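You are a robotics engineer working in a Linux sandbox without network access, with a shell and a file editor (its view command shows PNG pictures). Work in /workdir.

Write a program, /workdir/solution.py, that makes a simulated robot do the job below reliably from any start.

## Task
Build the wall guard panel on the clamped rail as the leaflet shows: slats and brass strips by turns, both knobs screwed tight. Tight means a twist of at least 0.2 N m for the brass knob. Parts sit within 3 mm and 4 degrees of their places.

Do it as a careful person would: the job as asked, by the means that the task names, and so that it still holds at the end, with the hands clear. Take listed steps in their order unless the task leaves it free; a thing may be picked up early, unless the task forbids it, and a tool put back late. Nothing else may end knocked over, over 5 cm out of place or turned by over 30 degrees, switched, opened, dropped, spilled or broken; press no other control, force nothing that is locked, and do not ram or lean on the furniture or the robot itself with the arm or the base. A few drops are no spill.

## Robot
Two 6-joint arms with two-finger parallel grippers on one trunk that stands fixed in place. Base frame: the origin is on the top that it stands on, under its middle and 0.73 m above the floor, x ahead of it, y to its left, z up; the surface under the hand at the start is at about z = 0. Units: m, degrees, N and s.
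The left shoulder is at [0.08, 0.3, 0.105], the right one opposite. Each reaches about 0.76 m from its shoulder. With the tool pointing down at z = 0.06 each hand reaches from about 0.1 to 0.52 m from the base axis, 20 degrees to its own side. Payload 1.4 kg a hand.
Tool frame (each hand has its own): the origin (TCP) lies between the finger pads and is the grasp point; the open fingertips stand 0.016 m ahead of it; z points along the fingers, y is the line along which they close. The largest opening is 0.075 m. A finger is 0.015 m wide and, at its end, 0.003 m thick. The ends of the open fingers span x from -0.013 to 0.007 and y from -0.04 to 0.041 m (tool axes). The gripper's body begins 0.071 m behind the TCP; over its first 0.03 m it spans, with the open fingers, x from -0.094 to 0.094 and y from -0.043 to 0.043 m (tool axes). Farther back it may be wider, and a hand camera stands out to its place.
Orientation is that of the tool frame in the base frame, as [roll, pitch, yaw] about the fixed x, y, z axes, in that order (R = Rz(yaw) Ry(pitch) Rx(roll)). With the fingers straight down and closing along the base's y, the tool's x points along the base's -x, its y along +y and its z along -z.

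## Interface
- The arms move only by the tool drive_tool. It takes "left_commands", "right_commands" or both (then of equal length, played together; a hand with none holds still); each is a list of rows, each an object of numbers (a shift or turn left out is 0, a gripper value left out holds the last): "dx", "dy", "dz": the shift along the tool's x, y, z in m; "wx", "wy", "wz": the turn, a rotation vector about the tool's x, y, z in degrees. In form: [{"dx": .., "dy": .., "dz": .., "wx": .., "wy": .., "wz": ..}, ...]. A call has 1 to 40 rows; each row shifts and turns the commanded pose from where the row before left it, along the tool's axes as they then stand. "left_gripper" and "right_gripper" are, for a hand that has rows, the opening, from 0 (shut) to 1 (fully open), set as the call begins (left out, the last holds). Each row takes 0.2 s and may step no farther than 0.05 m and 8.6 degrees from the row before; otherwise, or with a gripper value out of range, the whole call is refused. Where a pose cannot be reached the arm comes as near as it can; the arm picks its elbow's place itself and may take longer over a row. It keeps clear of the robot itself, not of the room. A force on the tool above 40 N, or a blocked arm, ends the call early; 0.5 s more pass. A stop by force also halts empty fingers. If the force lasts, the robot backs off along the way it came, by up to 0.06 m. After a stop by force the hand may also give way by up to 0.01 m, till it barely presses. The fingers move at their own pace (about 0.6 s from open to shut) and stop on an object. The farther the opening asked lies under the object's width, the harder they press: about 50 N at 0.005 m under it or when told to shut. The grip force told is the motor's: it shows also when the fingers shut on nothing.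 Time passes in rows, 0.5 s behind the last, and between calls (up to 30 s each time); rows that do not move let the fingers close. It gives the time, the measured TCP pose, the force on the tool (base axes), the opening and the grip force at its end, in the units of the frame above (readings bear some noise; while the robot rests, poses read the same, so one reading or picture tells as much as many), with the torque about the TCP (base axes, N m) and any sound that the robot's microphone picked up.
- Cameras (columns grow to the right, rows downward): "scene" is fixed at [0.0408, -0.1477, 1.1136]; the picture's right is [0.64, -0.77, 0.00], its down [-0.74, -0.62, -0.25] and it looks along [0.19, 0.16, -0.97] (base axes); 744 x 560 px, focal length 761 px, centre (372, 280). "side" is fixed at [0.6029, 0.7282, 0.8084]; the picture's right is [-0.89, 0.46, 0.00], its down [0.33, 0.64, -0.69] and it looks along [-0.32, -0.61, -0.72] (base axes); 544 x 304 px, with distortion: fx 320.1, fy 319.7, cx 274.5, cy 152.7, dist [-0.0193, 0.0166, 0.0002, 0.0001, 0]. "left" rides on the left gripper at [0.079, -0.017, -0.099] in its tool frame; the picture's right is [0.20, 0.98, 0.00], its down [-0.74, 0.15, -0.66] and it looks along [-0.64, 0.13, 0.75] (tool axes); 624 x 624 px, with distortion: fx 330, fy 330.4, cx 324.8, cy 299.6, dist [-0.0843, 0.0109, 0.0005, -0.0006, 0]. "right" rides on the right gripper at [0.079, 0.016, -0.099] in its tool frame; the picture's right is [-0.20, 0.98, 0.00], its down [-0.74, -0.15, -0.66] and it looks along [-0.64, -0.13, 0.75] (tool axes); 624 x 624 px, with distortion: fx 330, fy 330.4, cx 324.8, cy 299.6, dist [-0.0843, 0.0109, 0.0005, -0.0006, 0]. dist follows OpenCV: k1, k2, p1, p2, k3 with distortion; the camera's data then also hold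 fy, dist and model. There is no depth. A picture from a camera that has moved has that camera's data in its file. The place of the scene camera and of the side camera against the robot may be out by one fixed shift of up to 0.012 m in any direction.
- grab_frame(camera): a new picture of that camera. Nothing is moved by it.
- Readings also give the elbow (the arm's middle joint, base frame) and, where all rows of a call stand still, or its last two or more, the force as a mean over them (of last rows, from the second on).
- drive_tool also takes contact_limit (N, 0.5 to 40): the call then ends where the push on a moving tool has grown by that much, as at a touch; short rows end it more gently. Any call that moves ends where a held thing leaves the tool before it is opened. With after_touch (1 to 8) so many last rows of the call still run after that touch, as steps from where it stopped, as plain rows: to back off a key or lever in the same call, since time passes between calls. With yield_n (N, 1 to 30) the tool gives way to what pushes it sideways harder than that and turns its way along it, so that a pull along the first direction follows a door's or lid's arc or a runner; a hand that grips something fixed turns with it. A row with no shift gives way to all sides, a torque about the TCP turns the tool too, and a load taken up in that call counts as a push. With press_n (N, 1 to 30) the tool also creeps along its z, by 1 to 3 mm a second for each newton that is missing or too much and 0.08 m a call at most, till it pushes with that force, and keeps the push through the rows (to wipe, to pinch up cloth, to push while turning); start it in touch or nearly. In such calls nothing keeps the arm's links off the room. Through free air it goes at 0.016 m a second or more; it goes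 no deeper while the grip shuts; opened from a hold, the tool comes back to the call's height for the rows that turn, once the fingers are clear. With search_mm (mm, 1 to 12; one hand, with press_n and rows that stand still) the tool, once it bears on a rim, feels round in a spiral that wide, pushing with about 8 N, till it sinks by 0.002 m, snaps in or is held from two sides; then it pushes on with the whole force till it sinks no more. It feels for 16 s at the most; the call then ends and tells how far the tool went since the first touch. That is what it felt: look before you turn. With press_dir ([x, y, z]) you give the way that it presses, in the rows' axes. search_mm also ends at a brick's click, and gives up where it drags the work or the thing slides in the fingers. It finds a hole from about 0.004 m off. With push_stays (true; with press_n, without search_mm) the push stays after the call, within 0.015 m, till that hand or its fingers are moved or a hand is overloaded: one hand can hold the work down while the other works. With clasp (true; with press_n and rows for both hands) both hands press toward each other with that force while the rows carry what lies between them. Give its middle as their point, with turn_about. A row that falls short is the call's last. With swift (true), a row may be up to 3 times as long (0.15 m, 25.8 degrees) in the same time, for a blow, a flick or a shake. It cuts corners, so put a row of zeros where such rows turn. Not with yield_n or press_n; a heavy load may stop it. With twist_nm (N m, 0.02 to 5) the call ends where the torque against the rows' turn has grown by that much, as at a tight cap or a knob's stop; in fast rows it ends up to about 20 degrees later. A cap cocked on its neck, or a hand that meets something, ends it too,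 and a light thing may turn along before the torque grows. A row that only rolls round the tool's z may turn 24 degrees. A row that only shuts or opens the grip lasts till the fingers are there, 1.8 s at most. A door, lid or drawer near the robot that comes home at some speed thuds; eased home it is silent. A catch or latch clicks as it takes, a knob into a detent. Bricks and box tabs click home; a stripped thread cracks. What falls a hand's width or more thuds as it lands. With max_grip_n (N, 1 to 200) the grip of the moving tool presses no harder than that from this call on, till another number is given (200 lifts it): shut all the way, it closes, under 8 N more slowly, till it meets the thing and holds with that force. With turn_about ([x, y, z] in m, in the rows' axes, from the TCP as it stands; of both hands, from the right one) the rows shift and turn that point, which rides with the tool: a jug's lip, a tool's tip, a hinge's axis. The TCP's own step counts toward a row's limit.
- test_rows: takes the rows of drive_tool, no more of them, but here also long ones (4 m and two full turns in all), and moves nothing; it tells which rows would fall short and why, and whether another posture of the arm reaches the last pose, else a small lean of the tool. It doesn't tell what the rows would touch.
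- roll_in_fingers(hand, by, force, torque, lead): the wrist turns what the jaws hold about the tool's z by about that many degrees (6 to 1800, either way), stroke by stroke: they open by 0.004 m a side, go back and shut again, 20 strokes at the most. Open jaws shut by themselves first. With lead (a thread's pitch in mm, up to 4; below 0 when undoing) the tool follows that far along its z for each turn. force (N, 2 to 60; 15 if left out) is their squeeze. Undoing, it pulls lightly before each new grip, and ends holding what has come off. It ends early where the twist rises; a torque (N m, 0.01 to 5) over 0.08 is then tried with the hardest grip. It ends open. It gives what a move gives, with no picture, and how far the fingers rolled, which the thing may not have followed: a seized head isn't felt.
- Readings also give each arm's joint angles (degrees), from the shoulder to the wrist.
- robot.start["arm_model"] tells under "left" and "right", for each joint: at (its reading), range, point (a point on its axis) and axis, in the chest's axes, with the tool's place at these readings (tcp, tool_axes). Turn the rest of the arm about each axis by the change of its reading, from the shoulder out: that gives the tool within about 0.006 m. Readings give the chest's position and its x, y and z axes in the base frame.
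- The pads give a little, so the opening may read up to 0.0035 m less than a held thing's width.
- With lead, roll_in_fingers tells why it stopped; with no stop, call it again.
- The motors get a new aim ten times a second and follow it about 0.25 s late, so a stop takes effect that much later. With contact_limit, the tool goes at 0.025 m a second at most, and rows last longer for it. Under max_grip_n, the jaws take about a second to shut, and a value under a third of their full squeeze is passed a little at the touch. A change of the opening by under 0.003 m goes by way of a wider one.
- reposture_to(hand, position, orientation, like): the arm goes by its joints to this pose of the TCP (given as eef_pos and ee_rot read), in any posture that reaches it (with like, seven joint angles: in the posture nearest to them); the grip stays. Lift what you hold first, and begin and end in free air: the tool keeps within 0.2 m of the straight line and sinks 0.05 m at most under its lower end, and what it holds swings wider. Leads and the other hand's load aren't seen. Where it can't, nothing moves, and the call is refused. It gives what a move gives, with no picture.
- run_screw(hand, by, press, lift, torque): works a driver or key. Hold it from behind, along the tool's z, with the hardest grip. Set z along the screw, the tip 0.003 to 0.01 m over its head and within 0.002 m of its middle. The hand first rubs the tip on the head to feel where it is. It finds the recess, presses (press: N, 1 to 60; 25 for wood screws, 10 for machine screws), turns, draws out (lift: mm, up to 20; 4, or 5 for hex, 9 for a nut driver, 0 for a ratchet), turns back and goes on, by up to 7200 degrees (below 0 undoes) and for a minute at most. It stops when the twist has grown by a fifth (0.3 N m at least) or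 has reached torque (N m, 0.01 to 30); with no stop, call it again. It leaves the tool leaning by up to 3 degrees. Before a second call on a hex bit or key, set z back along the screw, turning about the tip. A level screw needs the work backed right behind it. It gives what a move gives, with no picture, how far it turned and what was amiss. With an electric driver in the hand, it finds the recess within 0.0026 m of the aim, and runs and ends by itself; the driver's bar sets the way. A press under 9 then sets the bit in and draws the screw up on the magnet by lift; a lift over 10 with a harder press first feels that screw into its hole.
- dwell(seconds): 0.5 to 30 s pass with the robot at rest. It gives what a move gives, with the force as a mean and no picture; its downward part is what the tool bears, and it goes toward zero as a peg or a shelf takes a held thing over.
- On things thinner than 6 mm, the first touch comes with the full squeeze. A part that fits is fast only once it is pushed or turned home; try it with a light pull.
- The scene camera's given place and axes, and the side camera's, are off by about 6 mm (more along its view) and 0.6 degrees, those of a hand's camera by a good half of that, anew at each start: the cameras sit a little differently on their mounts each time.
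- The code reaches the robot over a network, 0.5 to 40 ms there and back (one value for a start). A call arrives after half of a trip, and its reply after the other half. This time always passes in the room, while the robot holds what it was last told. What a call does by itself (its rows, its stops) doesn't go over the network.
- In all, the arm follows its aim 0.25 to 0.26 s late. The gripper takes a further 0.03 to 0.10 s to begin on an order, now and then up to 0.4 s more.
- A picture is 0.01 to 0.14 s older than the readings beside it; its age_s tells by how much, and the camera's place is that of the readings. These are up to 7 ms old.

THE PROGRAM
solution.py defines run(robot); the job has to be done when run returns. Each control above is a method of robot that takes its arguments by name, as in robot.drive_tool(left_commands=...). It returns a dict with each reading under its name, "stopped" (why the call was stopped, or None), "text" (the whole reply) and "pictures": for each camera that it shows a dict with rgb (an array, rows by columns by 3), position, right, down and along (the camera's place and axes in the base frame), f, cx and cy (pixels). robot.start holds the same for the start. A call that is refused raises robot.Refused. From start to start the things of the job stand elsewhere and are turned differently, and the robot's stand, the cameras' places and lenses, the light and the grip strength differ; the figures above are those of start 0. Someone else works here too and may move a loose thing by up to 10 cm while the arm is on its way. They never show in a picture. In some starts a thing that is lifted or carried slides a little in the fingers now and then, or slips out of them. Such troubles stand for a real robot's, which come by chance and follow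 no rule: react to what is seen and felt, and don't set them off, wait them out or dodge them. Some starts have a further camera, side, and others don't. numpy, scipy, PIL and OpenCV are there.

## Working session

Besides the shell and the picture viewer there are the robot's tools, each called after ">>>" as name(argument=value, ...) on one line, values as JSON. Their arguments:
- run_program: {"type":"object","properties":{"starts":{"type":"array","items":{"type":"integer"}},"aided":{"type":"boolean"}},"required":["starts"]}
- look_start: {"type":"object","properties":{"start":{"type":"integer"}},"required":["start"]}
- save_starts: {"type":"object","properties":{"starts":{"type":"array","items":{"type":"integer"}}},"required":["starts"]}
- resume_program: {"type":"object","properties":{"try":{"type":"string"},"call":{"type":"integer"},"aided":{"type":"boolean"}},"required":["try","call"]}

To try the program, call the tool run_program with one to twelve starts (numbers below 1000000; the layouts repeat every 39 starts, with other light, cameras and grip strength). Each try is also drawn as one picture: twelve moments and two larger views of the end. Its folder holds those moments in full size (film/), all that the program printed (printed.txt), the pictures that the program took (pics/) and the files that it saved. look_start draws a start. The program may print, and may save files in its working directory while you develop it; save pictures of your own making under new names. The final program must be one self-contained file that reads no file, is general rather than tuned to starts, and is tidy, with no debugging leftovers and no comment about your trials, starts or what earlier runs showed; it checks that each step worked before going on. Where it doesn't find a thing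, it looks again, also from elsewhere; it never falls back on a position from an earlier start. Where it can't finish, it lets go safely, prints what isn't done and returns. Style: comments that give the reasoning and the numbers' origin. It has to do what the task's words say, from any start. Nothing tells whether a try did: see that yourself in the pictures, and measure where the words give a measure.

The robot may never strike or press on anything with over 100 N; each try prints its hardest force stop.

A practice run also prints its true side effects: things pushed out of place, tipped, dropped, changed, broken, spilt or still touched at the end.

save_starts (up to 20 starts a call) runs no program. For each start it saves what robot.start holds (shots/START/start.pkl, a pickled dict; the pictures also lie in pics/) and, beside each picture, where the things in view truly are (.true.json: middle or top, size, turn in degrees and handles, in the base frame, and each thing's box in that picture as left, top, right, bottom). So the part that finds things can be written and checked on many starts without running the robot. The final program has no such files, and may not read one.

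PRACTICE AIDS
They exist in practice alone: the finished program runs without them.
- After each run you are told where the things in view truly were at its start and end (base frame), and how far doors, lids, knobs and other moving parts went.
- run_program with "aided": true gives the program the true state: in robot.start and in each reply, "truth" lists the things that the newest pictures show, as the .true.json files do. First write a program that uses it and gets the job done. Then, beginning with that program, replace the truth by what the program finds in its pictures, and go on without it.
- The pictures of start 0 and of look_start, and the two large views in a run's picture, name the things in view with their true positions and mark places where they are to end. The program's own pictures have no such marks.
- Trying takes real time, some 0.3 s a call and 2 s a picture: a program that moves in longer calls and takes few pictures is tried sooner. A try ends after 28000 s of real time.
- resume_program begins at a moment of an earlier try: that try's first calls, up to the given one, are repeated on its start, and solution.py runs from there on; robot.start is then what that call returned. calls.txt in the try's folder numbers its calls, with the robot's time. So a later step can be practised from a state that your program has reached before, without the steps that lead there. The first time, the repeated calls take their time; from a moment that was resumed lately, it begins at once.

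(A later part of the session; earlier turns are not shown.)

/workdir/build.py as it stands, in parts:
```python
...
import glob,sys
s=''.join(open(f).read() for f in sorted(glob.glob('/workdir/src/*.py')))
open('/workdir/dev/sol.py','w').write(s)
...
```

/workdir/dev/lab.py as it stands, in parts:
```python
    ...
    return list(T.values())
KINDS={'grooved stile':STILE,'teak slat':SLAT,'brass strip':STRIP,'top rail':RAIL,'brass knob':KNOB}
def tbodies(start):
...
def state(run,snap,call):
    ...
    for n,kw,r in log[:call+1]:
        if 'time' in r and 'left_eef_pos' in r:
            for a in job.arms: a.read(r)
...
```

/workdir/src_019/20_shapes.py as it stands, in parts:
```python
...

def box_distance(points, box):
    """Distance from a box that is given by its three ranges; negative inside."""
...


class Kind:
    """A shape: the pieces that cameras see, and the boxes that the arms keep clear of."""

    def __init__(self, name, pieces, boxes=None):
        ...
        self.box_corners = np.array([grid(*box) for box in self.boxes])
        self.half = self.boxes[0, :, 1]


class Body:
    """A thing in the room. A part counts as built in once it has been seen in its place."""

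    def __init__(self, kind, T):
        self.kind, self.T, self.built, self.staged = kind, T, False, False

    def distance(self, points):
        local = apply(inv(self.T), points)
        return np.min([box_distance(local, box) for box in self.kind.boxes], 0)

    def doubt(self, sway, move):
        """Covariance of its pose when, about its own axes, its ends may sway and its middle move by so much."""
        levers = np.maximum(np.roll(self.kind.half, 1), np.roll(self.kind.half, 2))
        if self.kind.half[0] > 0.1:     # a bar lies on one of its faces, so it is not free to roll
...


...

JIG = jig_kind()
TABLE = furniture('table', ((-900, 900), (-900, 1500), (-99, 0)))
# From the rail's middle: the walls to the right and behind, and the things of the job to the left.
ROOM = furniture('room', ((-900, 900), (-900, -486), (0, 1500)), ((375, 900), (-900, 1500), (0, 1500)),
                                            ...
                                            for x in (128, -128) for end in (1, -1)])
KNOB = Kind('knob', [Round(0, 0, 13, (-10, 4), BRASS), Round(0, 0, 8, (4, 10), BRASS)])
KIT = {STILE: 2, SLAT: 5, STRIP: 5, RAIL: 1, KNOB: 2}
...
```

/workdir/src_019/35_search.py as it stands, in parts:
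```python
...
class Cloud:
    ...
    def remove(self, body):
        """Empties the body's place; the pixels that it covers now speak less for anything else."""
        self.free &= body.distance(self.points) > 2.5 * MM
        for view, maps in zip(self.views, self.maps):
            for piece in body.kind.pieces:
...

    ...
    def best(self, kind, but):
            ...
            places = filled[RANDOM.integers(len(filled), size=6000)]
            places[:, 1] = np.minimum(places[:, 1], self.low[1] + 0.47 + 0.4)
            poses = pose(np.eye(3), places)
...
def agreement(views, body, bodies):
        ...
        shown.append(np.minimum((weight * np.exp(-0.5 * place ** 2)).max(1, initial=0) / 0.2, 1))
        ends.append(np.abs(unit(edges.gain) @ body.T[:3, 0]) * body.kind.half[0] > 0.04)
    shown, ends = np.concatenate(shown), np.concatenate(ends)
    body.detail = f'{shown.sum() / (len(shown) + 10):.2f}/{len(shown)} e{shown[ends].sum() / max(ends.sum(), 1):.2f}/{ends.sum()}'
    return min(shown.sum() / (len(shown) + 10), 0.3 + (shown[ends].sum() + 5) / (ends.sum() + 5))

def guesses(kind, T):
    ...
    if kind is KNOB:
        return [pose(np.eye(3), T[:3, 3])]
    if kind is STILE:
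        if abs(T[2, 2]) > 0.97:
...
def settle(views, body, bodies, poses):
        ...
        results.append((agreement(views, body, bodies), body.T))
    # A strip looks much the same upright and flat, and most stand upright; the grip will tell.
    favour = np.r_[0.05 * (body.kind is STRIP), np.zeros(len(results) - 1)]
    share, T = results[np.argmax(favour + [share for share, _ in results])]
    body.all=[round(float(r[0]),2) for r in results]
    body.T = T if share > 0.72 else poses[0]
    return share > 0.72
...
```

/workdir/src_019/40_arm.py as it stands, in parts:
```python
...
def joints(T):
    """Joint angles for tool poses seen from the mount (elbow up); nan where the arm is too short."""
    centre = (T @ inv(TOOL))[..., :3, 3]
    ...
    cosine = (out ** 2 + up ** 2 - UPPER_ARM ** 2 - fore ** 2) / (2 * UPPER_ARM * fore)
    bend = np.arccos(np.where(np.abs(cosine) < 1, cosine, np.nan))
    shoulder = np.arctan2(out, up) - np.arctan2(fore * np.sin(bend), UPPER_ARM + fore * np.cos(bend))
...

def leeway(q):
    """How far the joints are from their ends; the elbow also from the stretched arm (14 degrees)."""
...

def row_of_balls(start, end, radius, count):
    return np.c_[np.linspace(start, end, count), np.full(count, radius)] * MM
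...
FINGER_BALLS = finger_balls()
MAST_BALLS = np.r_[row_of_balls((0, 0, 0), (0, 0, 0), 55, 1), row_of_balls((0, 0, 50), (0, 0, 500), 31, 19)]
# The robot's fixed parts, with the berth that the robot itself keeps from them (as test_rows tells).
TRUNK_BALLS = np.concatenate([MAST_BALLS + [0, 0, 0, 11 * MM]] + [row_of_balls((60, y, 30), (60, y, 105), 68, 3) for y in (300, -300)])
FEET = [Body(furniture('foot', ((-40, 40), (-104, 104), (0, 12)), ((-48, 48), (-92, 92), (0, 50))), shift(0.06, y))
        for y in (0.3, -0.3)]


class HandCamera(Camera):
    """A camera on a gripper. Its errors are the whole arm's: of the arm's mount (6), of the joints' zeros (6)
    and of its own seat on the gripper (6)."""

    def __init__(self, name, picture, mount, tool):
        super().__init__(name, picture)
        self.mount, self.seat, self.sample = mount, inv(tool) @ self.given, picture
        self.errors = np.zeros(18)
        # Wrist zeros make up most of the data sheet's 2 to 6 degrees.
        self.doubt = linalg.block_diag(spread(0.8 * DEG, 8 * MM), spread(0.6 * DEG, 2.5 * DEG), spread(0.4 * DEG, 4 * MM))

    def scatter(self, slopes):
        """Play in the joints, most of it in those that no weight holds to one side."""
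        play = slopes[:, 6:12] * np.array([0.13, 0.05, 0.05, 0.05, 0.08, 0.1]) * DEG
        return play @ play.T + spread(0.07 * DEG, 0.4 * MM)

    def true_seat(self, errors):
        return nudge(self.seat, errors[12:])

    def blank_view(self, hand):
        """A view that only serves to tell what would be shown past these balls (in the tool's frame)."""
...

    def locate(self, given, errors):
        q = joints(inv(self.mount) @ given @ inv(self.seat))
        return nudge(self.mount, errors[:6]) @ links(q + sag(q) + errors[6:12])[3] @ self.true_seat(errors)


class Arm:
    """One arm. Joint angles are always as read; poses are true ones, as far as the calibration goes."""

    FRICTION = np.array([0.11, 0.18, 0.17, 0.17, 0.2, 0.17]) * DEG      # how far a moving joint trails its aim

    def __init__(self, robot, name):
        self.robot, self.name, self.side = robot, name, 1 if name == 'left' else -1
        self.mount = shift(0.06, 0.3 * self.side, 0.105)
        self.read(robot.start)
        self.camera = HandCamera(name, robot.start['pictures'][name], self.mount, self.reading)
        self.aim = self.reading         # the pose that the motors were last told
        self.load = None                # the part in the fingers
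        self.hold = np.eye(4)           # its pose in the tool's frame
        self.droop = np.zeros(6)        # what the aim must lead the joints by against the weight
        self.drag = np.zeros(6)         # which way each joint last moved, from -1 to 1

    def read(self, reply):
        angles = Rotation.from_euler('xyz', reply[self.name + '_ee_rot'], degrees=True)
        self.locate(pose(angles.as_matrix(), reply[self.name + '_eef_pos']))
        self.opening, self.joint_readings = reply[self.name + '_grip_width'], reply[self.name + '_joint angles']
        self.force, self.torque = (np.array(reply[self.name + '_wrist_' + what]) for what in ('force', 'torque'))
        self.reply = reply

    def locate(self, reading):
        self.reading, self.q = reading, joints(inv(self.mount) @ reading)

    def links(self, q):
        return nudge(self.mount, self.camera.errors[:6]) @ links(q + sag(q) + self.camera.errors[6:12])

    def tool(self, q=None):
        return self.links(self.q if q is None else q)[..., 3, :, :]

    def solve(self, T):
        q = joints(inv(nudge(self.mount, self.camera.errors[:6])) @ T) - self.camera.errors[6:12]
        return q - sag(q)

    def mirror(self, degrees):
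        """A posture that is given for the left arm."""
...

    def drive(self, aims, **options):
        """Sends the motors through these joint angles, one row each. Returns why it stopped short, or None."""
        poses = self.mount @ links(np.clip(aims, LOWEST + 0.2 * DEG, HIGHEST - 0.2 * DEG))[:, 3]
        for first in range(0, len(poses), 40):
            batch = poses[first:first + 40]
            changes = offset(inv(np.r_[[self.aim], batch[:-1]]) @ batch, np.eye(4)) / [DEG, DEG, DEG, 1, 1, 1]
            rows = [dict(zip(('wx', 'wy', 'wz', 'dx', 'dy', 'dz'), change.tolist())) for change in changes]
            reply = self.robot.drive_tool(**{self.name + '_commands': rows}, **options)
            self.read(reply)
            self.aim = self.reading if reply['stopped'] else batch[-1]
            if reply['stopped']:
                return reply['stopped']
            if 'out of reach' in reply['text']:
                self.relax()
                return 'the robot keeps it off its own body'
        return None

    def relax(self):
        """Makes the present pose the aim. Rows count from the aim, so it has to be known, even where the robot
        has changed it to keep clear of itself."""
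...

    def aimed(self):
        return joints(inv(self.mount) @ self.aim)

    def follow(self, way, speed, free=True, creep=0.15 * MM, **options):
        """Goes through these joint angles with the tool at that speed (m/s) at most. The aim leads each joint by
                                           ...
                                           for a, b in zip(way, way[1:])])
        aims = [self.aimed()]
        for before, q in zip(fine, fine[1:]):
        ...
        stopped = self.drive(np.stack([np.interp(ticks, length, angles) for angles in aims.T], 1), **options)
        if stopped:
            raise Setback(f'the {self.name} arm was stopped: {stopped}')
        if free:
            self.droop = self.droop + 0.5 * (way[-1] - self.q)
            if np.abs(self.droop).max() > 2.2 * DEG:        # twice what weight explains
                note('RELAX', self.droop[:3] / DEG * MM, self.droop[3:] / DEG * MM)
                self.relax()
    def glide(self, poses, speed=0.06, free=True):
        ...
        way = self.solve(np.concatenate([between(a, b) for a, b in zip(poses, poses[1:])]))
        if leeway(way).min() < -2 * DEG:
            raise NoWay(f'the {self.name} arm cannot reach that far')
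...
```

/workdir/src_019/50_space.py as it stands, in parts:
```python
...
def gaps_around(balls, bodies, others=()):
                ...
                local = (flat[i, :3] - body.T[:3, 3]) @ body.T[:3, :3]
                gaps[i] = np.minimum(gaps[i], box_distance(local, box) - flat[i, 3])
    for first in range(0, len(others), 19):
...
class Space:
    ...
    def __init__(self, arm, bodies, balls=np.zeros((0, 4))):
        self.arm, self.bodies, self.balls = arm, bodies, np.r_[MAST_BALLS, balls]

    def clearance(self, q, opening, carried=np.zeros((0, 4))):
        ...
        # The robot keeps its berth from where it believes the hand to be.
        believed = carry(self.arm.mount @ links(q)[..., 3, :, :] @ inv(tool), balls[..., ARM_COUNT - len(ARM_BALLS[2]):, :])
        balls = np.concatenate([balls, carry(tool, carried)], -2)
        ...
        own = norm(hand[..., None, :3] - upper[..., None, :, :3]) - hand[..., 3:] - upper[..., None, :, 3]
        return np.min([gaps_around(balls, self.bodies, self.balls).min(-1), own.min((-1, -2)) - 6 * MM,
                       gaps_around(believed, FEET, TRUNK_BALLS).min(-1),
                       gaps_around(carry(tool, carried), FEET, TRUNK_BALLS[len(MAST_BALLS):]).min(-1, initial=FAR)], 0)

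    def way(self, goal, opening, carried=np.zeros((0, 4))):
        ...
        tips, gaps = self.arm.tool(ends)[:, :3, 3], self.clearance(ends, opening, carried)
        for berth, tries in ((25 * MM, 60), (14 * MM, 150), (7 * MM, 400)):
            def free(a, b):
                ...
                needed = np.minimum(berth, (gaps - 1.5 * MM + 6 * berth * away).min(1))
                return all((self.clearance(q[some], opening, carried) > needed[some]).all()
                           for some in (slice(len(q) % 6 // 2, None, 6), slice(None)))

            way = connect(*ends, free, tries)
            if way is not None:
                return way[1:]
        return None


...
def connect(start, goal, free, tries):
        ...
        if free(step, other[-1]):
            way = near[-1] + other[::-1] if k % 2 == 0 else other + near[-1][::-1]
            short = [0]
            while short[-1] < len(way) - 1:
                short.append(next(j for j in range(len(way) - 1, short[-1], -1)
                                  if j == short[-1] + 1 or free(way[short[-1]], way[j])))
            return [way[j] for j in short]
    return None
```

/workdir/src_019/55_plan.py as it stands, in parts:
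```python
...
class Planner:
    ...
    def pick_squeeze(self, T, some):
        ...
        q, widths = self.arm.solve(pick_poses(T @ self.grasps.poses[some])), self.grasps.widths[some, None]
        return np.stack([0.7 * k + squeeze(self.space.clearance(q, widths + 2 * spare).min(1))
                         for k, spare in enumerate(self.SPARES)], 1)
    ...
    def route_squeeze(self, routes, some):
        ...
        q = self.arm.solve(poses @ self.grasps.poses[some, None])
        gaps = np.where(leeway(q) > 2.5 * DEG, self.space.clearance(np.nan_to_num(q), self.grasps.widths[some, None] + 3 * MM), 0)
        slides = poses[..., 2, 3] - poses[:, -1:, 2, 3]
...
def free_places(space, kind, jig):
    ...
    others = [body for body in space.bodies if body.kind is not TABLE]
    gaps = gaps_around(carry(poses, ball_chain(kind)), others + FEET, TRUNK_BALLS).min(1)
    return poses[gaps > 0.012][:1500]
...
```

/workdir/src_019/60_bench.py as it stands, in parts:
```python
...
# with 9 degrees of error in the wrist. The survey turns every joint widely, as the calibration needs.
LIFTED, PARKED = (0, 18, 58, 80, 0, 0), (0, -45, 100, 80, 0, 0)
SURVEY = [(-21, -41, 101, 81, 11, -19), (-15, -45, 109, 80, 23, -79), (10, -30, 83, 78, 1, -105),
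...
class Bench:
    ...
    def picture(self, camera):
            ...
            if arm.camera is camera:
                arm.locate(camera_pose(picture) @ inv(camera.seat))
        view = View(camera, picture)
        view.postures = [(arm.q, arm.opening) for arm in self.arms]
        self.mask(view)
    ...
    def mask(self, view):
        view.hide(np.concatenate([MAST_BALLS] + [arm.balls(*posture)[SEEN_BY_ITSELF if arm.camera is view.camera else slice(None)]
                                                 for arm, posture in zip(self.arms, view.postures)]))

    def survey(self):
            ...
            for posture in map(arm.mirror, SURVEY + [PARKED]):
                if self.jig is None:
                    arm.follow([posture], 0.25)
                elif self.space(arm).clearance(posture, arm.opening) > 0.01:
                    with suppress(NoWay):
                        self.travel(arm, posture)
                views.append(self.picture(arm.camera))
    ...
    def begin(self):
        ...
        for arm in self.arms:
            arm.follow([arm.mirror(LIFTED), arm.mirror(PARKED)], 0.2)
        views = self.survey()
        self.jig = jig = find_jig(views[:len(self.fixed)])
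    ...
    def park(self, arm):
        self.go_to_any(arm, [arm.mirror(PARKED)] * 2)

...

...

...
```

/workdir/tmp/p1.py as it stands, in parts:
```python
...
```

```bash
cd /workdir && cat > tmp/edit1.py <<'E'
def sub(path,*pairs):
    p='/workdir/src/'+path; s=open(p).read()
    for a,b in pairs:
        assert s.count(a)==1,(path,s.count(a),a[:70])
        s=s.replace(a,b)
    open(p,'w').write(s)
def cut(path,start,end,new):
    """replaces from start up to (not including) end"""
    p='/workdir/src/'+path; s=open(p).read()
    assert s.count(start)==1,(path,s.count(start),start[:70]); i=s.index(start); j=s.index(end,i+1) if end else len(s)
    open(p,'w').write(s[:i]+new+s[j:])
E
python - <<'E'
import sys; sys.path.insert(0,'/workdir/tmp')
from edit1 import *
cut('20_shapes.py','def box_distance(points, box):','class Kind:','')
sub('20_shapes.py',
("""        self.half = self.boxes[0, :, 1]
""","""        self.half = self.boxes[0, :, 1]

    def distance(self, points, box):
        \"\"\"Distance from a box that is given by its three ranges; negative inside. Round things have round boxes.\"\"\"
        if isinstance(self.pieces[0], Round):
            points = np.stack([norm(points[..., :2]), 0 * points[..., 0], points[..., 2]], -1)
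        beyond = np.maximum(box[:, 0] - points, points - box[:, 1])
        return norm(np.maximum(beyond, 0)) + np.minimum(beyond.max(-1), 0)
"""),
("""        self.kind, self.T, self.built, self.staged = kind, T, False, False
""","""        self.kind, self.T, self.built, self.staged = kind, T, False, False
        self.mishaps = []       # (arm, grasp) of the tries that went wrong while it lay there
"""),
("np.min([box_distance(local, box) for box in self.kind.boxes], 0)","np.min([self.kind.distance(local, box) for box in self.kind.boxes], 0)"),
("""        levers = np.maximum(np.roll""","""        if self.kind is KNOB:           # too small to show a slight tilt; it is taken to rest level
            return spread(np.array([0.5, 0.5, 10]) * DEG, move)
        levers = np.maximum(np.roll"""),
("""

JIG = jig_kind()""","""

def column(name, *tiers):
    \"\"\"Cylinders (radius, height) that stand on one spot.\"\"\"
    return Kind(name, [Round(0, 0, radius, (0, height), PLAIN) for radius, height in tiers],
                [((-radius, radius), (-radius, radius), (0, height)) for radius, height in tiers])


JIG = jig_kind()"""),
("KNOB = Kind('knob', [Round(0, 0, 13, (-10, 4), BRASS), Round(0, 0, 8, (4, 10), BRASS)])",
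 "KNOB = Kind('knob', [Round(0, 0, 12.8, (-9, 5.5), BRASS), Round(0, 0, 10.2, (5.5, 8.8), BRASS), Round(0, 0, 4, (-9.05, -9), HOLE)],\n            [((-13, 13), (-13, 13), (-10, 10))])"))

sub('40_arm.py',
('''(elbow up); nan where the arm is too short."""''','''(elbow up); the arm is stretched where it is too short."""'''),
("np.arccos(np.where(np.abs(cosine) < 1, cosine, np.nan))","np.arccos(np.clip(cosine, -1, 1))"))
cut('40_arm.py','def leeway(q):','def row_of_balls','''def joint_room(q):
    """How far the joints are from their ends, and from the two places where a small step of the tool takes a
    large one of theirs: the stretched elbow (14 degrees), and the wrist over the swing axis."""
    pitches = np.cumsum(q[..., 1:4], -1)
    out = SHOULDER + np.sin(pitches) @ [UPPER_ARM, FOREARM, WRIST] - ELBOW_CRANK * np.cos(pitches[..., 1])
    return np.min([np.minimum(q - LOWEST, HIGHEST - q).min(-1), (q[..., 2] - 24 * DEG) / 2, (out - 0.045) / 0.25], 0)


''')
cut('40_arm.py','MAST_BALLS = np.r_','    def scatter(self, slopes):','''MAST_BALLS = np.r_[row_of_balls((0, 0, 0), (0, 0, 0), 55, 1), row_of_balls((0, 0, 50), (0, 0, 500), 31, 19)]
# The robot's fixed parts, with the berth that the robot itself keeps from them (as test_rows tells).
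MAST = Body(column('mast', (53, 64), (35, 114), (19, 1100)), np.eye(4))
STANDS = [Body(kind, shift(0.06, y)) for y in (0.3, -0.3) for kind in
          (column('shoulder', (68, 130), (50, 170)), furniture('foot', ((-40, 40), (-104, 104), (0, 12)), ((-48, 48), (-92, 92), (0, 50))))]


class HandCamera(Camera):
    """A camera on a gripper. Its errors are the whole arm's: the readings are worked out from a mount (6) and
    from joint zeros (6) that are not quite the true ones, and the camera has its own seat on the gripper (6)."""

    def __init__(self, name, picture, mount, reading):
        super().__init__(name, picture)
        self.mount, self.seat, self.sample = mount, inv(reading) @ self.given, picture
        self.errors = np.zeros(18)
        # Wrist zeros make up most of the data sheet's 2 to 6 degrees. In the start pose the grasp point is
        # read right to a few millimetres all the same, which ties the mount's error to theirs.
        doubt = linalg.block_diag(spread(0.8 * DEG, 30 * MM), spread(0.6 * DEG, 3 * DEG), spread(0.4 * DEG, 4 * MM))
        tips = np.array([links(self.posture(reading, step))[3, :3, 3] for step in 1e-5 * np.eye(19, 18)])
        slopes = (tips[:18] - tips[18]).T / 1e-5
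        self.doubt = doubt - doubt @ slopes.T @ np.linalg.solve(slopes @ doubt @ slopes.T + np.eye(3) * (3 * MM) ** 2, slopes @ doubt)

    def posture(self, reading, errors):
        """The true joint angles when the tool's pose is read so."""
        return joints(inv(nudge(self.mount, errors[:6])) @ reading) + errors[6:12]

''')
cut('40_arm.py','    def locate(self, given, errors):','    def mirror(self, degrees):','''    def locate(self, given, errors):
        q = self.posture(given @ inv(self.seat), errors)
        return self.mount @ links(q + sag(q))[3] @ self.true_seat(errors)


class Arm:
    """One arm. Joint angles and poses are the true ones, as far as the calibration goes; only the reading and
    the aim are in the robot's own terms."""

    FRICTION = np.array([0.11, 0.18, 0.17, 0.17, 0.2, 0.17]) * DEG      # how far a moving joint trails its aim

    def __init__(self, robot, name):
        self.robot, self.name, self.side = robot, name, 1 if name == 'left' else -1
        self.mount = shift(0.06, 0.3 * self.side, 0.105)
        self.read(robot.start)
        self.camera = HandCamera(name, robot.start['pictures'][name], self.mount, self.reading)
        self.aim = self.reading         # the pose that the motors were last told
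        self.load = None                # the part in the fingers
        self.hold = np.eye(4)           # its pose in the tool's frame
        self.droop = np.zeros(6)        # what the aim must lead the joints by against the weight
        self.drag = np.zeros(6)         # which way each joint last moved, from -1 to 1

    def read(self, reply):
        angles = Rotation.from_euler('xyz', reply[self.name + '_ee_rot'], degrees=True)
        self.reading = pose(angles.as_matrix(), reply[self.name + '_eef_pos'])
        self.opening, self.joint_readings = reply[self.name + '_grip_width'], reply[self.name + '_joint angles']
        self.force, self.torque = (np.array(reply[self.name + '_wrist_' + what]) for what in ('force', 'torque'))
        self.reply = reply  # dev

    def posture(self, reading):
        return self.camera.posture(reading, self.camera.errors)

    @property
    def q(self):
        return self.posture(self.reading)

    def believed(self, q):
        """The tool's pose as the robot reads it in these postures."""
        return nudge(self.mount, self.camera.errors[:6]) @ links(q - self.camera.errors[6:12])[..., 3, :, :]

    def links(self, q):
        return self.mount @ links(q + sag(q))

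    def tool(self, q=None):
        return self.links(self.q if q is None else q)[..., 3, :, :]

    def solve(self, T):
        q = joints(inv(self.mount) @ T)
        return q - sag(q)

    def leeway(self, q):
        """Room for the joints: the true ones have their stops, and the robot has limits for those that it believes in."""
        room = np.array(joint_room(q))
        near = room > 0
        if near.any():
            room[near] = np.minimum(room[near], joint_room(joints(inv(self.mount) @ self.believed(q[near]))))
        return room

''')
cut('40_arm.py','    def drive(self, aims, **options):','    def relax(self):','''    def drive(self, aims, **options):
        """Sends the motors through these joint angles, one row each. Returns why it stopped short, or None."""
        believed = joints(inv(self.mount) @ self.believed(np.clip(aims, LOWEST - DEG, HIGHEST + DEG)))
        poses = self.mount @ links(np.clip(believed, LOWEST + 0.2 * DEG, HIGHEST - 0.2 * DEG))[:, 3]
        for first in range(0, len(poses), 40):
            batch = poses[first:first + 40]
            changes = offset(inv(np.r_[[self.aim], batch[:-1]]) @ batch, np.eye(4)) / [DEG, DEG, DEG, 1, 1, 1]
            rows = [dict(zip(('wx', 'wy', 'wz', 'dx', 'dy', 'dz'), change.tolist())) for change in changes]
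            reply = self.robot.drive_tool(**{self.name + '_commands': rows}, **options)
            self.read(reply)
            self.aim = self.reading if reply['stopped'] else batch[-1]
            if reply['stopped']:
                return reply['stopped']
            if 'out of reach' in reply['text']:
                self.relax()
                return 'the robot keeps it off its own body'
        return None

''')
cut('40_arm.py','    def aimed(self):','    def follow(','')
sub('40_arm.py',
("aims = [self.aimed()]","aims = [self.posture(self.aim)]"),
("""        if stopped:
            raise Setback(f'the {self.name} arm was stopped: {stopped}')
        if free:
            self.droop = self.droop + 0.5 * (way[-1] - self.q)
            if np.abs(self.droop).max() > 2.2 * DEG:        # twice what weight explains
""","""        # An arm that still trails at the end of a long move may be called blocked, though nothing pushes it.
        if stopped and not ('blocked' in stopped and norm(self.force) < 6 and np.abs(way[-1] - self.q).max() < 4 * DEG):
            raise Setback(f'the {self.name} arm was stopped: {stopped}')
        if free and not stopped:
            self.droop = 0.5 * (self.droop + self.posture(self.aim) - self.FRICTION * self.drag - self.q)
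            if np.abs(self.droop).max() > 2.6 * DEG:        # twice what weight explains
"""),
("if leeway(way).min() < -2 * DEG:","if self.leeway(way).min() < min(self.leeway(way[:1])[0], 0) - 2 * DEG:"))

sub('50_space.py',
("box_distance(local, box)","body.kind.distance(local, box)"),
("self.arm, self.bodies, self.balls = arm, bodies, np.r_[MAST_BALLS, balls]","self.arm, self.bodies, self.balls = arm, bodies, balls"),
("carry(self.arm.mount @ links(q)[..., 3, :, :] @ inv(tool),","carry(self.arm.believed(q) @ inv(tool),"),
("""        return np.min([gaps_around(balls, self.bodies, self.balls).min(-1), own.min((-1, -2)) - 6 * MM,
                       gaps_around(believed, FEET, TRUNK_BALLS).min(-1),
                       gaps_around(carry(tool, carried), FEET, TRUNK_BALLS[len(MAST_BALLS):]).min(-1, initial=FAR)], 0)
""","""        return np.min([gaps_around(balls, self.bodies + [MAST], self.balls).min(-1), own.min((-1, -2)) - 6 * MM,
                       gaps_around(believed, STANDS + [MAST]).min(-1),
                       gaps_around(carry(tool, carried), STANDS).min(-1, initial=FAR)], 0)
"""),
("""        for berth, tries in""","""        cramped = min(self.arm.leeway(ends).min() - DEG, 0)
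        for berth, tries in"""),
("""                return all((self.clearance(q[some], opening, carried) > needed[some]).all()
                           for some in (slice(len(q) % 6 // 2, None, 6), slice(None)))

            way = connect(*ends, free, tries)
            if way is not None:
                return way[1:]
        return None
""","""                return self.arm.leeway(q).min() > cramped and all(
                    (self.clearance(q[some], opening, carried) > needed[some]).all()
                    for some in (slice(len(q) % 6 // 2, None, 6), slice(None)))

            way = connect(*ends, free, tries)
            if way is not None:
                return (self.tighten(way, free) if len(carried) and len(way) > 2 else way)[1:]
        return None

    def tighten(self, way, free):
        \"\"\"Makes the way shorter and lower: a part that slips out should not fall far, nor on other things.\"\"\"
        def exposure(*postures):
            tips = self.arm.tool(np.concatenate([np.linspace(a, b, 8) for a, b in zip(postures, postures[1:])]))[:, :3, 3]
            return norm(np.diff(tips, axis=0)) @ (tips[1:, 2] + tips[:-1, 2] + 0.1)

        if len(way) == 3:
            way = [way[0], (way[0] + way[1]) / 2, (way[1] + way[2]) / 2, way[2]] if free(
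                (way[0] + way[1]) / 2, (way[1] + way[2]) / 2) else [way[0], way[1], (way[1] + way[2]) / 2, way[2]]
        for k in RANDOM.integers(1, len(way) - 1, 100):
            before, here, after = way[k - 1:k + 2]
            straight = before + RANDOM.uniform(0.1, 0.9) * (after - before)
            new = here + (straight - here) * RANDOM.uniform(0, 0.8) * (RANDOM.random(6) < 0.7) + RANDOM.normal(0, 3 * DEG, 6)
            if exposure(before, new, after) < 0.99 * exposure(before, here, after) and free(before, new) and free(new, after):
                way[k] = new
        return shortened(way, free)
"""),
("""            way = near[-1] + other[::-1] if k % 2 == 0 else other + near[-1][::-1]
            short = [0]
            while short[-1] < len(way) - 1:
                short.append(next(j for j in range(len(way) - 1, short[-1], -1)
                                  if j == short[-1] + 1 or free(way[short[-1]], way[j])))
            return [way[j] for j in short]
    return None""","""            return shortened(near[-1] + other[::-1] if k % 2 == 0 else other + near[-1][::-1], free)
    return None


def shortened(way, free):
    \"\"\"The way without the postures that it can do without.\"\"\"
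    kept = [0]
    while kept[-1] < len(way) - 1:
        kept.append(next(j for j in range(len(way) - 1, kept[-1], -1) if j == kept[-1] + 1 or free(way[kept[-1]], way[j])))
    return [way[j] for j in kept]"""))
sub('50_space.py',("""        if len(way) == 3:
            way = [way[0], (way[0] + way[1]) / 2, (way[1] + way[2]) / 2, way[2]] if free(
                (way[0] + way[1]) / 2, (way[1] + way[2]) / 2) else [way[0], way[1], (way[1] + way[2]) / 2, way[2]]
""","""        way.insert(-1, (way[-2] + way[-1]) / 2)
"""))

import re
for f in ('55_plan.py','70_job.py'):
    p='/workdir/src/'+f; s=open(p).read()
    s=re.sub(r'(?<![.\w])leeway\(', 'self.arm.leeway(' if f[0]=='5' else 'arm.leeway(', s); open(p,'w').write(s)
sub('55_plan.py',
("self.space.clearance(np.nan_to_num(q), ","self.space.clearance(q, "),
("others + FEET, TRUNK_BALLS)","others + STANDS + [MAST])"))
sub('60_bench.py',
("(0, 18, 58, 80, 0, 0), (0, -45, 100, 80, 0, 0)","(0, 18, 58, 80, 0, 0), (0, -36, 92, 76, 0, 0)"),
("arm.locate(camera_pose(picture) @ inv(camera.seat))","arm.reading = camera_pose(picture) @ inv(camera.seat)"),
("view.postures = [(arm.q, arm.opening) for arm in self.arms]","view.readings = [(arm.reading, arm.opening) for arm in self.arms]"),
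("""        view.hide(np.concatenate([MAST_BALLS] + [arm.balls(*posture)[SEEN_BY_ITSELF if arm.camera is view.camera else slice(None)]
                                                 for arm, posture in zip(self.arms, view.postures)]))
""","""        arms = [arm.balls(arm.posture(reading), opening)[SEEN_BY_ITSELF if arm.camera is view.camera else slice(None)]
                for arm, (reading, opening) in zip(self.arms, view.readings)]
        view.hide(np.concatenate([MAST_BALLS] + arms))
"""))
E
python build.py - && cat tmp/c2.py
```

```text
import sys; sys.path.insert(0,'/workdir/dev')
from lab import *
for s in map(int,sys.argv[1:]):
    arms,V,rehide=survey_views(f'007_start{s}'); V=V[:24]
    Ts,J,err=pickle.load(open(f'/workdir/tmp/cal{s}.pkl','rb')); jig=Body(JIG,shift(*FX[s],0))
    for v,T in zip(V,Ts): v.T=jig.T@inv(J)@T; v.camera.scatter=spread(1*DEG,.01)
    rehide(); B=tbodies(s)
    for it in range(2):
        C=align(V,{b:spread([.005,.005,.01] if abs(b.T[2,3]-.013)>.0015 or b.kind is STRIP else .1,[5e-4,5e-4,2e-4]) for b in B},B+[jig],(5,3),marks=[jig])
    pickle.dump([(v.camera.name,v.given,v.T,C[6*k:6*k+6,6*k:6*k+6]) for k,v in enumerate(V)]+[{n:(a.mount,a.camera.seat) for n,a in arms.items()}],open(f'/workdir/tmp/pose{s}.pkl','wb'))
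    if s==25: sheet([show(v,B+[jig],1,k=.75) for v in V[2:13]]+[show(V[0],[jig],1,k=.6)],4)
```

```bash
cd /workdir && python - <<'E'
import sys; sys.path.insert(0,'/workdir/tmp')
from edit1 import *
sub('35_search.py',
("""        self.free &= body.distance(self.points) > 2.5 * MM
""","""        # No view sees bare table past the space just before and behind the panel, so that only seems filled.
        for aside in np.array([0, -10, 10] if body.built else [0]) * MM:
            self.free &= body.distance(self.points + [aside, 0, 0]) > 2.5 * MM
"""),
("self.low[1] + 0.47 + 0.4)","self.low[1] + 0.47 + 0.435)"),
("""        ends.append(np.abs(unit(edges.gain) @ body.T[:3, 0]) * body.kind.half[0] > 0.04)""",
 """        ends.append(np.abs(unit(edges.gain) @ body.T[:3, :3] * body.kind.half).max(1) > 0.04)"""),
("""e{shown[ends].sum() / max(ends.sum(), 1):.2f}/{ends.sum()}'
    return min(shown.sum() / (len(shown) + 10), 0.3 + (shown[ends].sum() + 5) / (ends.sum() + 5))""",
"""e{shown[ends].sum() / max(ends.sum(), 1):.2f}/{ends.sum()}'  # dev
    # A knob's inner edges, brass on brass, are a tenth of all, and are often lost in its gloss.
    return min(shown.sum() / (len(shown) + 10) + 0.1 * (body.kind is KNOB), 0.3 + (shown[ends].sum() + 5) / (ends.sum() + 5))"""),
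("""        return [pose(np.eye(3), T[:3, 3])]
""","""        level = np.array([np.eye(4), spin('x', np.pi)] + list(spin('z', np.arange(0, 360, 30) * DEG) @ spin('x', 90 * DEG)))
        return shift(*T[:3, 3]) @ level
"""),
("""    # A strip looks much the same upright and flat, and most stand upright; the grip will tell.
    favour = np.r_[0.05 * (body.kind is STRIP), np.zeros(len(results) - 1)]
""","""    # Strips and knobs look much the same from all sides, and most stand upright. Of a strip, the grip will tell.
    favour = np.r_[0.05 * (body.kind in (STRIP, KNOB)), np.zeros(len(results) - 1)]
"""),
("""    body.all=[round(float(r[0]),2) for r in results]
""","""    body.all=[round(float(r[0]),2) for r in results]  # dev
"""))
cut('60_bench.py','    def measure(self, part, doubt, views):',None,'''    def measure(self, part, doubt, views):
        """Aligns the part with these pictures, and searches more widely unless they agree with it well.
        Returns whether they show it; if not, its pose stays as it was."""
        bodies, start = self.visible(), part.T

        def fit(T):
            part.T = T
            align(views, {part: doubt}, bodies, (12, 7, 4, 3), [body for body in bodies if body is not part])
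            return agreement(views, part, bodies)

        edges = [Edges(view, [part], bodies) for view in views]
        share, near = fit(start), [thing.T for thing in [part] + views]
        if share < 0.84:
            change = climb(lambda draws, blur: sum(e.likeness(nudge(start, draws) @ inv(start), blur) for e in edges),
                           9 * doubt, np.geomspace(9, 2.5, 10), 400)
            # The wider the search, the better a chance match can get.
            wide = fit(nudge(start, change)) - 0.07
            note('wide', float(share), float(wide), part.detail, offset(part.T, start))
            if wide < share:
                for thing, T in zip([part] + views, near):
                    thing.T = T
            share = max(share, wide)
        if share < 0.66:
            part.T = start
        return share >= 0.66
''')
sub('60_bench.py',
("""                if self.jig is None:
                    arm.follow([posture], 0.25)
                elif self.space(arm).clearance(posture, arm.opening) > 0.01:
""","""                if self.jig is None:
                    with suppress(Setback):     # a wrist whose zero is far off may meet its stop
                        arm.follow([posture], 0.25)
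                elif arm.leeway(posture[None]) > 0 and self.space(arm).clearance(posture, arm.opening) > 0.01:
"""),
("""            arm.follow([arm.mirror(LIFTED), arm.mirror(PARKED)], 0.2)
""","""            with suppress(Setback):
                arm.follow([arm.mirror(LIFTED), arm.mirror(PARKED)], 0.2)
"""),
("""        self.go_to_any(arm, [arm.mirror(PARKED)] * 2)
""","""        \"\"\"Draws the arm back and up; where something is in the way of that, to some place near it.\"\"\"
        postures = arm.mirror(PARKED) + np.r_[np.zeros((1, 6)), RANDOM.normal(0, 12 * DEG, (200, 6))]
        self.go_to_any(arm, postures[(arm.leeway(postures) > 0) & (arm.tool(postures)[:, 2, 3] > 0.28)
                                     & (self.space(arm).clearance(postures, arm.opening) > 0.015)])
"""),
("""        for posture in way:
            arm.follow([posture], 0.22 if arm.load is None else 0.15)
""","""        for posture in way:
            arm.follow([posture], 0.22 if arm.load is None else 0.15, creep=MM if posture is way[-1] else 3 * MM)
"""),
("""(arm.tool(q)[:, 2, 3] > floor + 0.03)
""","""(arm.tool(q)[:, 2, 3] > floor + 0.03)
        useful[useful] = arm.leeway(q[useful]) > 3 * DEG
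"""))
E
cat > tmp/b1.py <<'E'
"""offline begin() on a recorded survey"""
import sys; sys.path.insert(0,'/workdir/dev')
from lab import *
np.set_printoptions(precision=1,suppress=True,linewidth=220)
sol.note=lambda *a:None
def replay(run,first=1,count=26,job=None):
    log=load(run)
    class R:
        start=dict(log[0][2]); Refused=ValueError
    if job is None:
        R.start['pictures']={c:rgb(p) for c,p in R.start['pictures'].items()}; job=Job(R)
        for a in job.arms: a.follow=lambda *a,**k:None
    def survey():
        V=[]; cams={c.name:c for c in job.fixed+[a.camera for a in job.arms]}
        for i,(n,kw,r) in enumerate(log):
            if 'left_eef_pos' in r:
                for a in job.arms: a.read(r)
            for c,p in r.get('pictures',{}).items():
                if i>=first and len(V)<count-2+len(job.fixed):
                    R.grab_frame=staticmethod(lambda camera:{'pictures':{c:rgb(p)}}); job.robot=R; V.append(job.picture(cams[c]))
        return V
    job.survey=survey; job.look_closer=lambda spots:[]
    return job
if __name__=='__main__':
  for s in map(int,sys.argv[1:]):
    t0=time.process_time(); job=replay(f'007_start{s}',count=24); V=[]; sv=job.survey
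    job.survey=lambda:(V.extend(sv()),V)[1]; job.begin()
    res=np.array([offset(v.T,v.expected) for v in V[2:]]); G=shift(*FX[s])@inv(job.jig.T); B=tbodies(s); err=[]
    for p in job.parts:
        d=[(G@p.T)[:3,3]-b.T[:3,3] for b in B if b.kind is p.kind]
        if d and min(map(norm,d))<.01: err.append(min(d,key=norm))
    print(s,len(job.parts),'gauge',offset(job.jig.T,shift(*FX[s]))[2:5]/[DEG,MM,MM],'res',np.sqrt((res**2).mean(0))/[DEG,DEG,DEG,MM,MM,MM]*[10,10,10,1,1,1],'parts',np.abs(err).max(0)/MM,'knobs',[((G@p.T)[2,3]*1000).round(1).item() for p in job.loose(KNOB)],[(p.all[:2],max(p.all[2:])) for p in job.loose(KNOB)],f't{time.process_time()-t0:.0f}')
    for a in job.arms: e=a.camera.errors; print('    ',e[:3]/DEG,e[3:6]/MM,e[6:12]/DEG,e[12:15]/DEG,e[15:]/MM,'park',a.leeway(a.mirror(PARKED)[None])/DEG,flush=True)
    S=dict(jig=job.jig.T,parts=[(p.kind.name,p.T,p.built,p.staged) for p in job.parts],cams={c.name:(c.errors,c.doubt) for c in job.fixed+[a.camera for a in job.arms]})
    pickle.dump(S,open(f'/workdir/tmp/begin{s}.pkl','wb'))
E
python build.py - && (timeout 570 python tmp/b1.py 7 38 17 19 3 21 > tmp/b1a.txt 2>&1 & timeout 570 python tmp/b1.py 4 24 36 20 25 33 > tmp/b1b.txt 2>&1; wait; cat tmp/b1a.txt tmp/b1b.txt)
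```

```text
7 15 gauge [-0.4 -3.2  0.2] res [1.6 1.7 2.6 0.9 0.6 0.6] parts [0.5 1.7 1.4] knobs [14.8, 14.7] [([0.91, 0.86], 0.81), ([0.9, 0.81], 0.81)] t50
     [0.  0.7 0.3] [-6.2 -0.7  1.2] [-0.2  0.  -0.2  1.8 -0.4  2.6] [ 0.1 -0.2  0.1] [-2.4  0.8  3.1] park [10.1]
     [-0.3  0.3 -0. ] [-36.5   4.6   6.6] [ 0.  -0.4  0.5 10.  -1.4 -1.5] [ 0.   0.1 -0. ] [ 1.  -2.2 -0.7] park [4.2]
38 15 gauge [-0.1 -0.4  0.3] res [0.5 0.5 1.2 0.3 0.4 0.2] parts [0.7 1.2 2.9] knobs [14.2, 7.1] [([1.02, 0.95], 0.89), ([0.99, 0.94], 0.98)] t55
     [-0.3  1.  -0.3] [-4.2 -4.2  1.6] [ 0.2  0.3 -0.3  1.2  3.2  2.8] [ 0.2 -0.1  0.1] [ 0.4 -0.7 -0.7] park [10.2]
     [-0.2  0.9  0.1] [-20.4  -3.3   5.7] [-0.1  0.4 -0.6  6.   0.6 -0.9] [ 0.4 -0.6  0. ] [ 1.3 -1.5 -3.6] park [7.6]
17 15 gauge [-0.1  1.1  0.2] res [0.5 0.4 1.1 0.2 0.4 0.2] parts [0.8 1.8 3. ] knobs [7.8, 7.0] [([1.02, 1.03], 0.92), ([0.93, 0.93], 0.9)] t52
     [-0.1  1.1  0.3] [ 1.2 -0.2 -0.5] [-0.2  0.5 -0.3 -0.6 -1.4 -0.2] [-0.2  0.3 -0.1] [ 5.9  2.2 -4.8] park [10.2]
     [ 0.   1.1 -0.2] [ 9.3 -0.8 -0.6] [ 0.1  0.4 -0.2 -2.2  1.2  0.6] [ 0.   0.1 -0. ] [-4.5 -0.1  1.7] park [10.2]
19 15 gauge [-0.1 -1.3 -1.3] res [0.5 0.5 1.1 0.3 0.4 0.2] parts [1.4 1.  3.8] knobs [10.8, 10.2] [([0.81, 0.77], 0.85), ([0.87, 0.8], 0.84)] t51
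     [0.1 1.1 0.4] [4.3 3.3 1.2] [-0.2  0.5 -0.3 -0.7 -1.8  2.4] [ 0.1 -0.1  0.1] [-1.5 -0.8 -3.1] park [10.2]
     [0.2 0.9 0.3] [-13.8   0.1   3.3] [-0.2  0.2 -0.   3.3 -0.8 -0.7] [-0.1 -0.   0. ] [ 0.8 -2.1 -5.3] park [8.7]
3 15 gauge [-0.  -0.1  0.6] res [0.3 0.4 1.1 0.4 0.4 0.2] parts [1.1 1.2 2.8] knobs [14.4, 7.2] [([1.0, 0.98], 0.87), ([0.96, 0.93], 0.89)] t50
     [-0.1  1.  -0.2] [-10.8  -3.2   3.7] [ 0.1  0.4 -0.4  3.1  1.2 -0.3] [-0.  -0.1 -0.1] [0.2 3.2 4.1] park [9.4]
     [-0.   0.7 -0.3] [-6.3 -1.4  2.7] [ 0.2 -0.1 -0.2  1.6  1.8  1.6] [ 0.  -0.1  0. ] [2.8 0.4 0.7] park [10.2]
21 14 gauge [ 0.1  2.  -1.6] res [0.4 0.5 1.3 0.4 0.4 0.2] parts [0.7 1.9 1.4] knobs [14.6] [([1.03, 0.96], 0.87)] t67
     [0.1 0.6 0.5] [12.1  2.1 -2.7] [-0.3  0.2 -0.4 -3.2 -2.6 -0.5] [ 0.2 -0.2 -0. ] [ 3.5  0.2 -3. ] park [10.2]
     [0.  0.3 0.3] [-0.7  6.6  0.3] [-0.2 -0.3  0.  -0.4 -2.   3.1] [0.3 0.  0.1] [ 0.5 -0.7 -0.6] park [10.2]
4 15 gauge [-0.1  1.1  1. ] res [0.4 0.5 1.2 0.3 0.5 0.2] parts [0.4 2.  2.8] knobs [8.1, 7.2] [([1.02, 1.02], 0.93), ([0.96, 0.93], 0.91)] t50
     [-0.3  1.1  0.1] [-5.2 -7.7  0.1] [-0.   0.6 -0.3  1.   0.5 -6.3] [-0.2 -0.1 -0. ] [-1.9 -2.8  3.4] park [10.]
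     [-0.1  1.5 -0.3] [ 6.5  0.8 -2.3] [ 0.1  0.8  0.6 -2.5  1.2  3.1] [ 0.2 -0.2  0.1] [-3.6 -2.3  0.4] park [10.2]
24 15 gauge [-0.1 -0.1 -0.3] res [0.3 0.4 1.1 0.4 0.5 0.2] parts [0.8 1.4 2. ] knobs [8.3, 8.0] [([1.02, 0.94], 0.9), ([1.0, 0.93], 0.87)] t66
     [0.  0.9 0.4] [-2.7 -0.   1.5] [-0.2  0.3 -0.3  0.9 -1.9 -2.9] [-0.4 -0.1 -0.1] [-1.3  0.8  4.5] park [10.2]
     [ 0.   0.5 -0.4] [-9.7 -0.9  2.8] [ 0.2 -0.1 -0.1  2.3  1.5 -1. ] [ 0.5  0.2 -0. ] [-2.8 -0.3  4.6] park [9.4]
36 15 gauge [-0.1 -0.3  1.7] res [0.4 0.4 1.1 0.3 0.4 0.1] parts [0.8 1.  2.7] knobs [8.3, 7.3] [([1.01, 0.99], 0.89), ([0.97, 1.0], 0.95)] t54
     [-0.4  0.3 -0.2] [-7.6 -6.5 -0.1] [ 0.1 -0.3  0.1  1.6  1.9 -2.2] [-0.1 -0.   0.1] [-6.9 -3.6  4.3] park [9.6]
     [-0.4  0.9 -0.4] [10.8 -3.9  0.8] [ 0.2  0.5 -0.4 -1.9  2.5 -0. ] [-0.2 -0.1 -0.1] [-3.9  3.9  6.3] park [10.2]
20 15 gauge [ 0.1  2.  -0.7] res [0.3 0.4 1.1 0.4 0.4 0.1] parts [0.6 1.9 1.7] knobs [8.3, 14.3] [([1.0, 0.89], 0.9), ([0.92, 0.72], 0.84)] t53
     [-0.1  0.  -0.1] [-3.7 -0.2 -0.5] [ 0.1 -0.7  0.2  0.3  0.3 -0.4] [ 0.2  0.1 -0.1] [-2.4  4.   4.6] park [10.2]
     [0.1 0.8 0.1] [ 3.8  4.  -0.5] [-0.1  0.1  0.1 -1.3 -1.6 -0.3] [-0.1  0.1 -0.1] [-2.2  2.9 -0.4] park [10.2]
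25 15 gauge [-0.1 -0.8  1.5] res [0.3 0.5 1.1 0.3 0.4 0.1] parts [0.9 1.7 1.7] knobs [14.4, 14.6] [([1.02, 0.98], 0.86), ([1.03, 0.98], 0.88)] t56
     [-0.3  0.7  0.1] [-5.7 -4.4  0.2] [-0.1 -0.   0.1  1.3  0.4 -2.5] [-0.4 -0.   0. ] [-2.4 -3.1 -0.8] park [10.]
     [ 0.1  0.2 -0.4] [-4.  -6.4 -0.1] [ 0.2 -0.4  0.2  0.9  2.2 -2.5] [ 0.2 -0.  -0.1] [2.7 4.2 0.3] park [10.2]
33 15 gauge [-0.4 -0.7  0.5] res [0.4 0.5 0.8 0.3 0.3 0.2] parts [0.4 1.5 2.2] knobs [7.8, 14.2] [([1.02, 1.02], 0.95), ([1.0, 0.89], 0.91)] t45
     [-0.3  0.5  0.1] [-2.6 -5.7  2.6] [-0.1 -0.2 -0.5  0.7  0.7 -2.2] [-0.1 -0.1 -0. ] [-5.1  1.3  6.4] park [10.2]
     [-0.2  1.  -0.1] [-12.2  -4.1   4.9] [ 0.1  0.4 -0.4  3.6  1.6  0.4] [0.3 0.1 0. ] [-1.4 -0.8  6. ] park [9.2]
```

```bash
cd /workdir && cat > tmp/k3.py <<'E'
import sys; sys.path.insert(0,'/workdir/dev'); sys.path.insert(0,'/workdir/tmp')
from lab import *
from b1 import replay
print({(tuple(t['size']),t['centre'][2]) for s in range(39) for t in truth(s) if t['name']=='brass knob'})
O=[]
for s in (7,38,4,24,25,36):
    job=replay(f'007_start{s}',count=24); S=pickle.load(open(f'tmp/begin{s}.pkl','rb')); K={k.name:k for k in KIT}
    job.jig=Body(JIG,S['jig']); job.parts=[Body(K[n],T) for n,T,_,_ in S['parts']]
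    for c in job.fixed+[a.camera for a in job.arms]: c.errors,c.doubt=S['cams'][c.name]
    V=job.placed(job.survey())
    if s==7:
        for v in V[2:]: print(v.camera.name,offset(v.T,v.expected)/[DEG,DEG,DEG,MM,MM,MM],v.camera.posture(v.given@inv(v.camera.seat),v.camera.errors)/DEG) if norm(offset(v.T,v.expected)[:3])>.25*DEG else 0
        continue
    for k in job.loose(KNOB):
        t=min(truth(s),key=lambda t:norm(t['centre']-k.T[:3,3])); W=[b for b in job.visible() if b is not k]
        O.append((sorted(V,key=lambda v:-len(Edges(v,[k],job.visible()).points))[:8],shift(*k.T[:2,3],t['centre'][2]),W))
def score(p):
    r1,z0,h1,r2,h2=p; K=Kind('knob',[Round(0,0,r1,(z0,h1),BRASS),Round(0,0,r2,(h1,h2),BRASS)]); s=[]
    for V,T,W in O:
        b=Body(K,T); 
        for v in V:
            e=Edges(v,[b],[W[0],b],spacing=2); pl,w=e.candidates(3); s+=list((w*np.exp(-.5*(pl/.8)**2)).max(1,initial=0))
    return np.mean(s)
p=np.array([12.8,-10,3.5,10.2,7]); best=score(p)
for st in (.5,.25):
    for it in range(3):
        for i in (0,1,2):
            for sg in (1,-1):
                q=p.copy(); q[i]+=sg*st; q[4]=q[2]+3.3; s=score(q)
                if s>best: p,best=q,s; break
    print(p,best)
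E
python tmp/k3.py
```

```text
{((0.027, 0.027, 0.02), 0.016), ((0.027, 0.027, 0.02), 0.013), ((0.027, 0.027, 0.02), 0.012), ((0.027, 0.027, 0.02), 0.014), ((0.027, 0.027, 0.02), 0.01)}
right [-0.1  0.   0.5 -0.3 -0.4 -0.3] [ 12.6 -37.  103.1  85.8 -17.2  11.6]
right [ 0.4 -0.1 -0.5  0.9 -0.6  1.3] [  7.3 -39.4 109.9  86.3 -29.   70.4]
right [ 0.2  0.1  0.1 -0.7  1.   0.3] [ -9.4 -26.   84.8  82.3  -2.5 103.7]
right [-0.3  0.4  0.2 -1.2  0.9 -0.7] [  3.   40.   42.4  91.4 -52.7  86.8]
right [ 0.3 -0.1 -0.  -0.8 -0.1  2. ] [ 43.1  14.8  58.8  90.  -14.8  88. ]
right [-0.2  0.1  0.2  0.  -0.5 -0.4] [37.4 -6.6 88.2 74.  34.3 82.9]
right [-0.1  0.1  0.2 -0.3  1.1 -0.5] [   4.6   -6.7  105.2   22.1  -58.5 -112.1]
right [ 0.1  0.1 -0.3  0.6 -0.4 -1.4] [  40.9   -1.7   82.5   87.1   18.2 -100.3]
right [-0.1 -0.2 -0.   0.1 -0.8  0.7] [ 17.9 -29.2 115.7  72.7  47.9 -73.6]
[12.8 -8.5  3.  10.2  6.3] 0.5193561291414556
[12.8 -8.8  3.  10.2  6.3] 0.5194650460329846
```

```bash
cd /workdir && sed -i 's/Round(0, 0, 12.8, (-9, 5.5), BRASS), Round(0, 0, 10.2, (5.5, 8.8), BRASS), Round(0, 0, 4, (-9.05, -9), HOLE)/Round(0, 0, 12.8, (-9.4, 3.2), BRASS), Round(0, 0, 10.2, (3.2, 6.7), BRASS), Round(0, 0, 4, (-9.45, -9.4), HOLE)/' src/20_shapes.py && python build.py - && python - <<'E'
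import sys; sys.path.insert(0,'/workdir/dev')
from lab import *
for s in range(39):
    for t in truth(s):
        if t['name']=='brass knob' and (t['tilt'] or t['centre'][2] not in(.01,.016)): print(s,np.array(t['centre'])*1000-np.r_[FX[s][:2],0]*1000,t['tilt'])
E
```

```text
0 [-52.  74.  12.] 9
1 [-140.   17.   14.] 22
2 [-141.  -86.   14.] 19
6 [-91.  -9.  14.] 23
16 [-44. -81.  12.] 11
19 [-139.   85.   14.] 25
19 [-139.   -3.   14.] 25
23 [-88.  10.  13.] 18
26 [-141.   48.   14.] 20
27 [-139.  -66.   14.] 25
28 [ -89. -100.   14.] 20
29 [-86.  97.  13.] 16
31 [-86.  26.  13.] 17
32 [47. 87. 12.] 10
34 [-86.   7.  13.] 17
37 [-142.   83.   14.] 18
```

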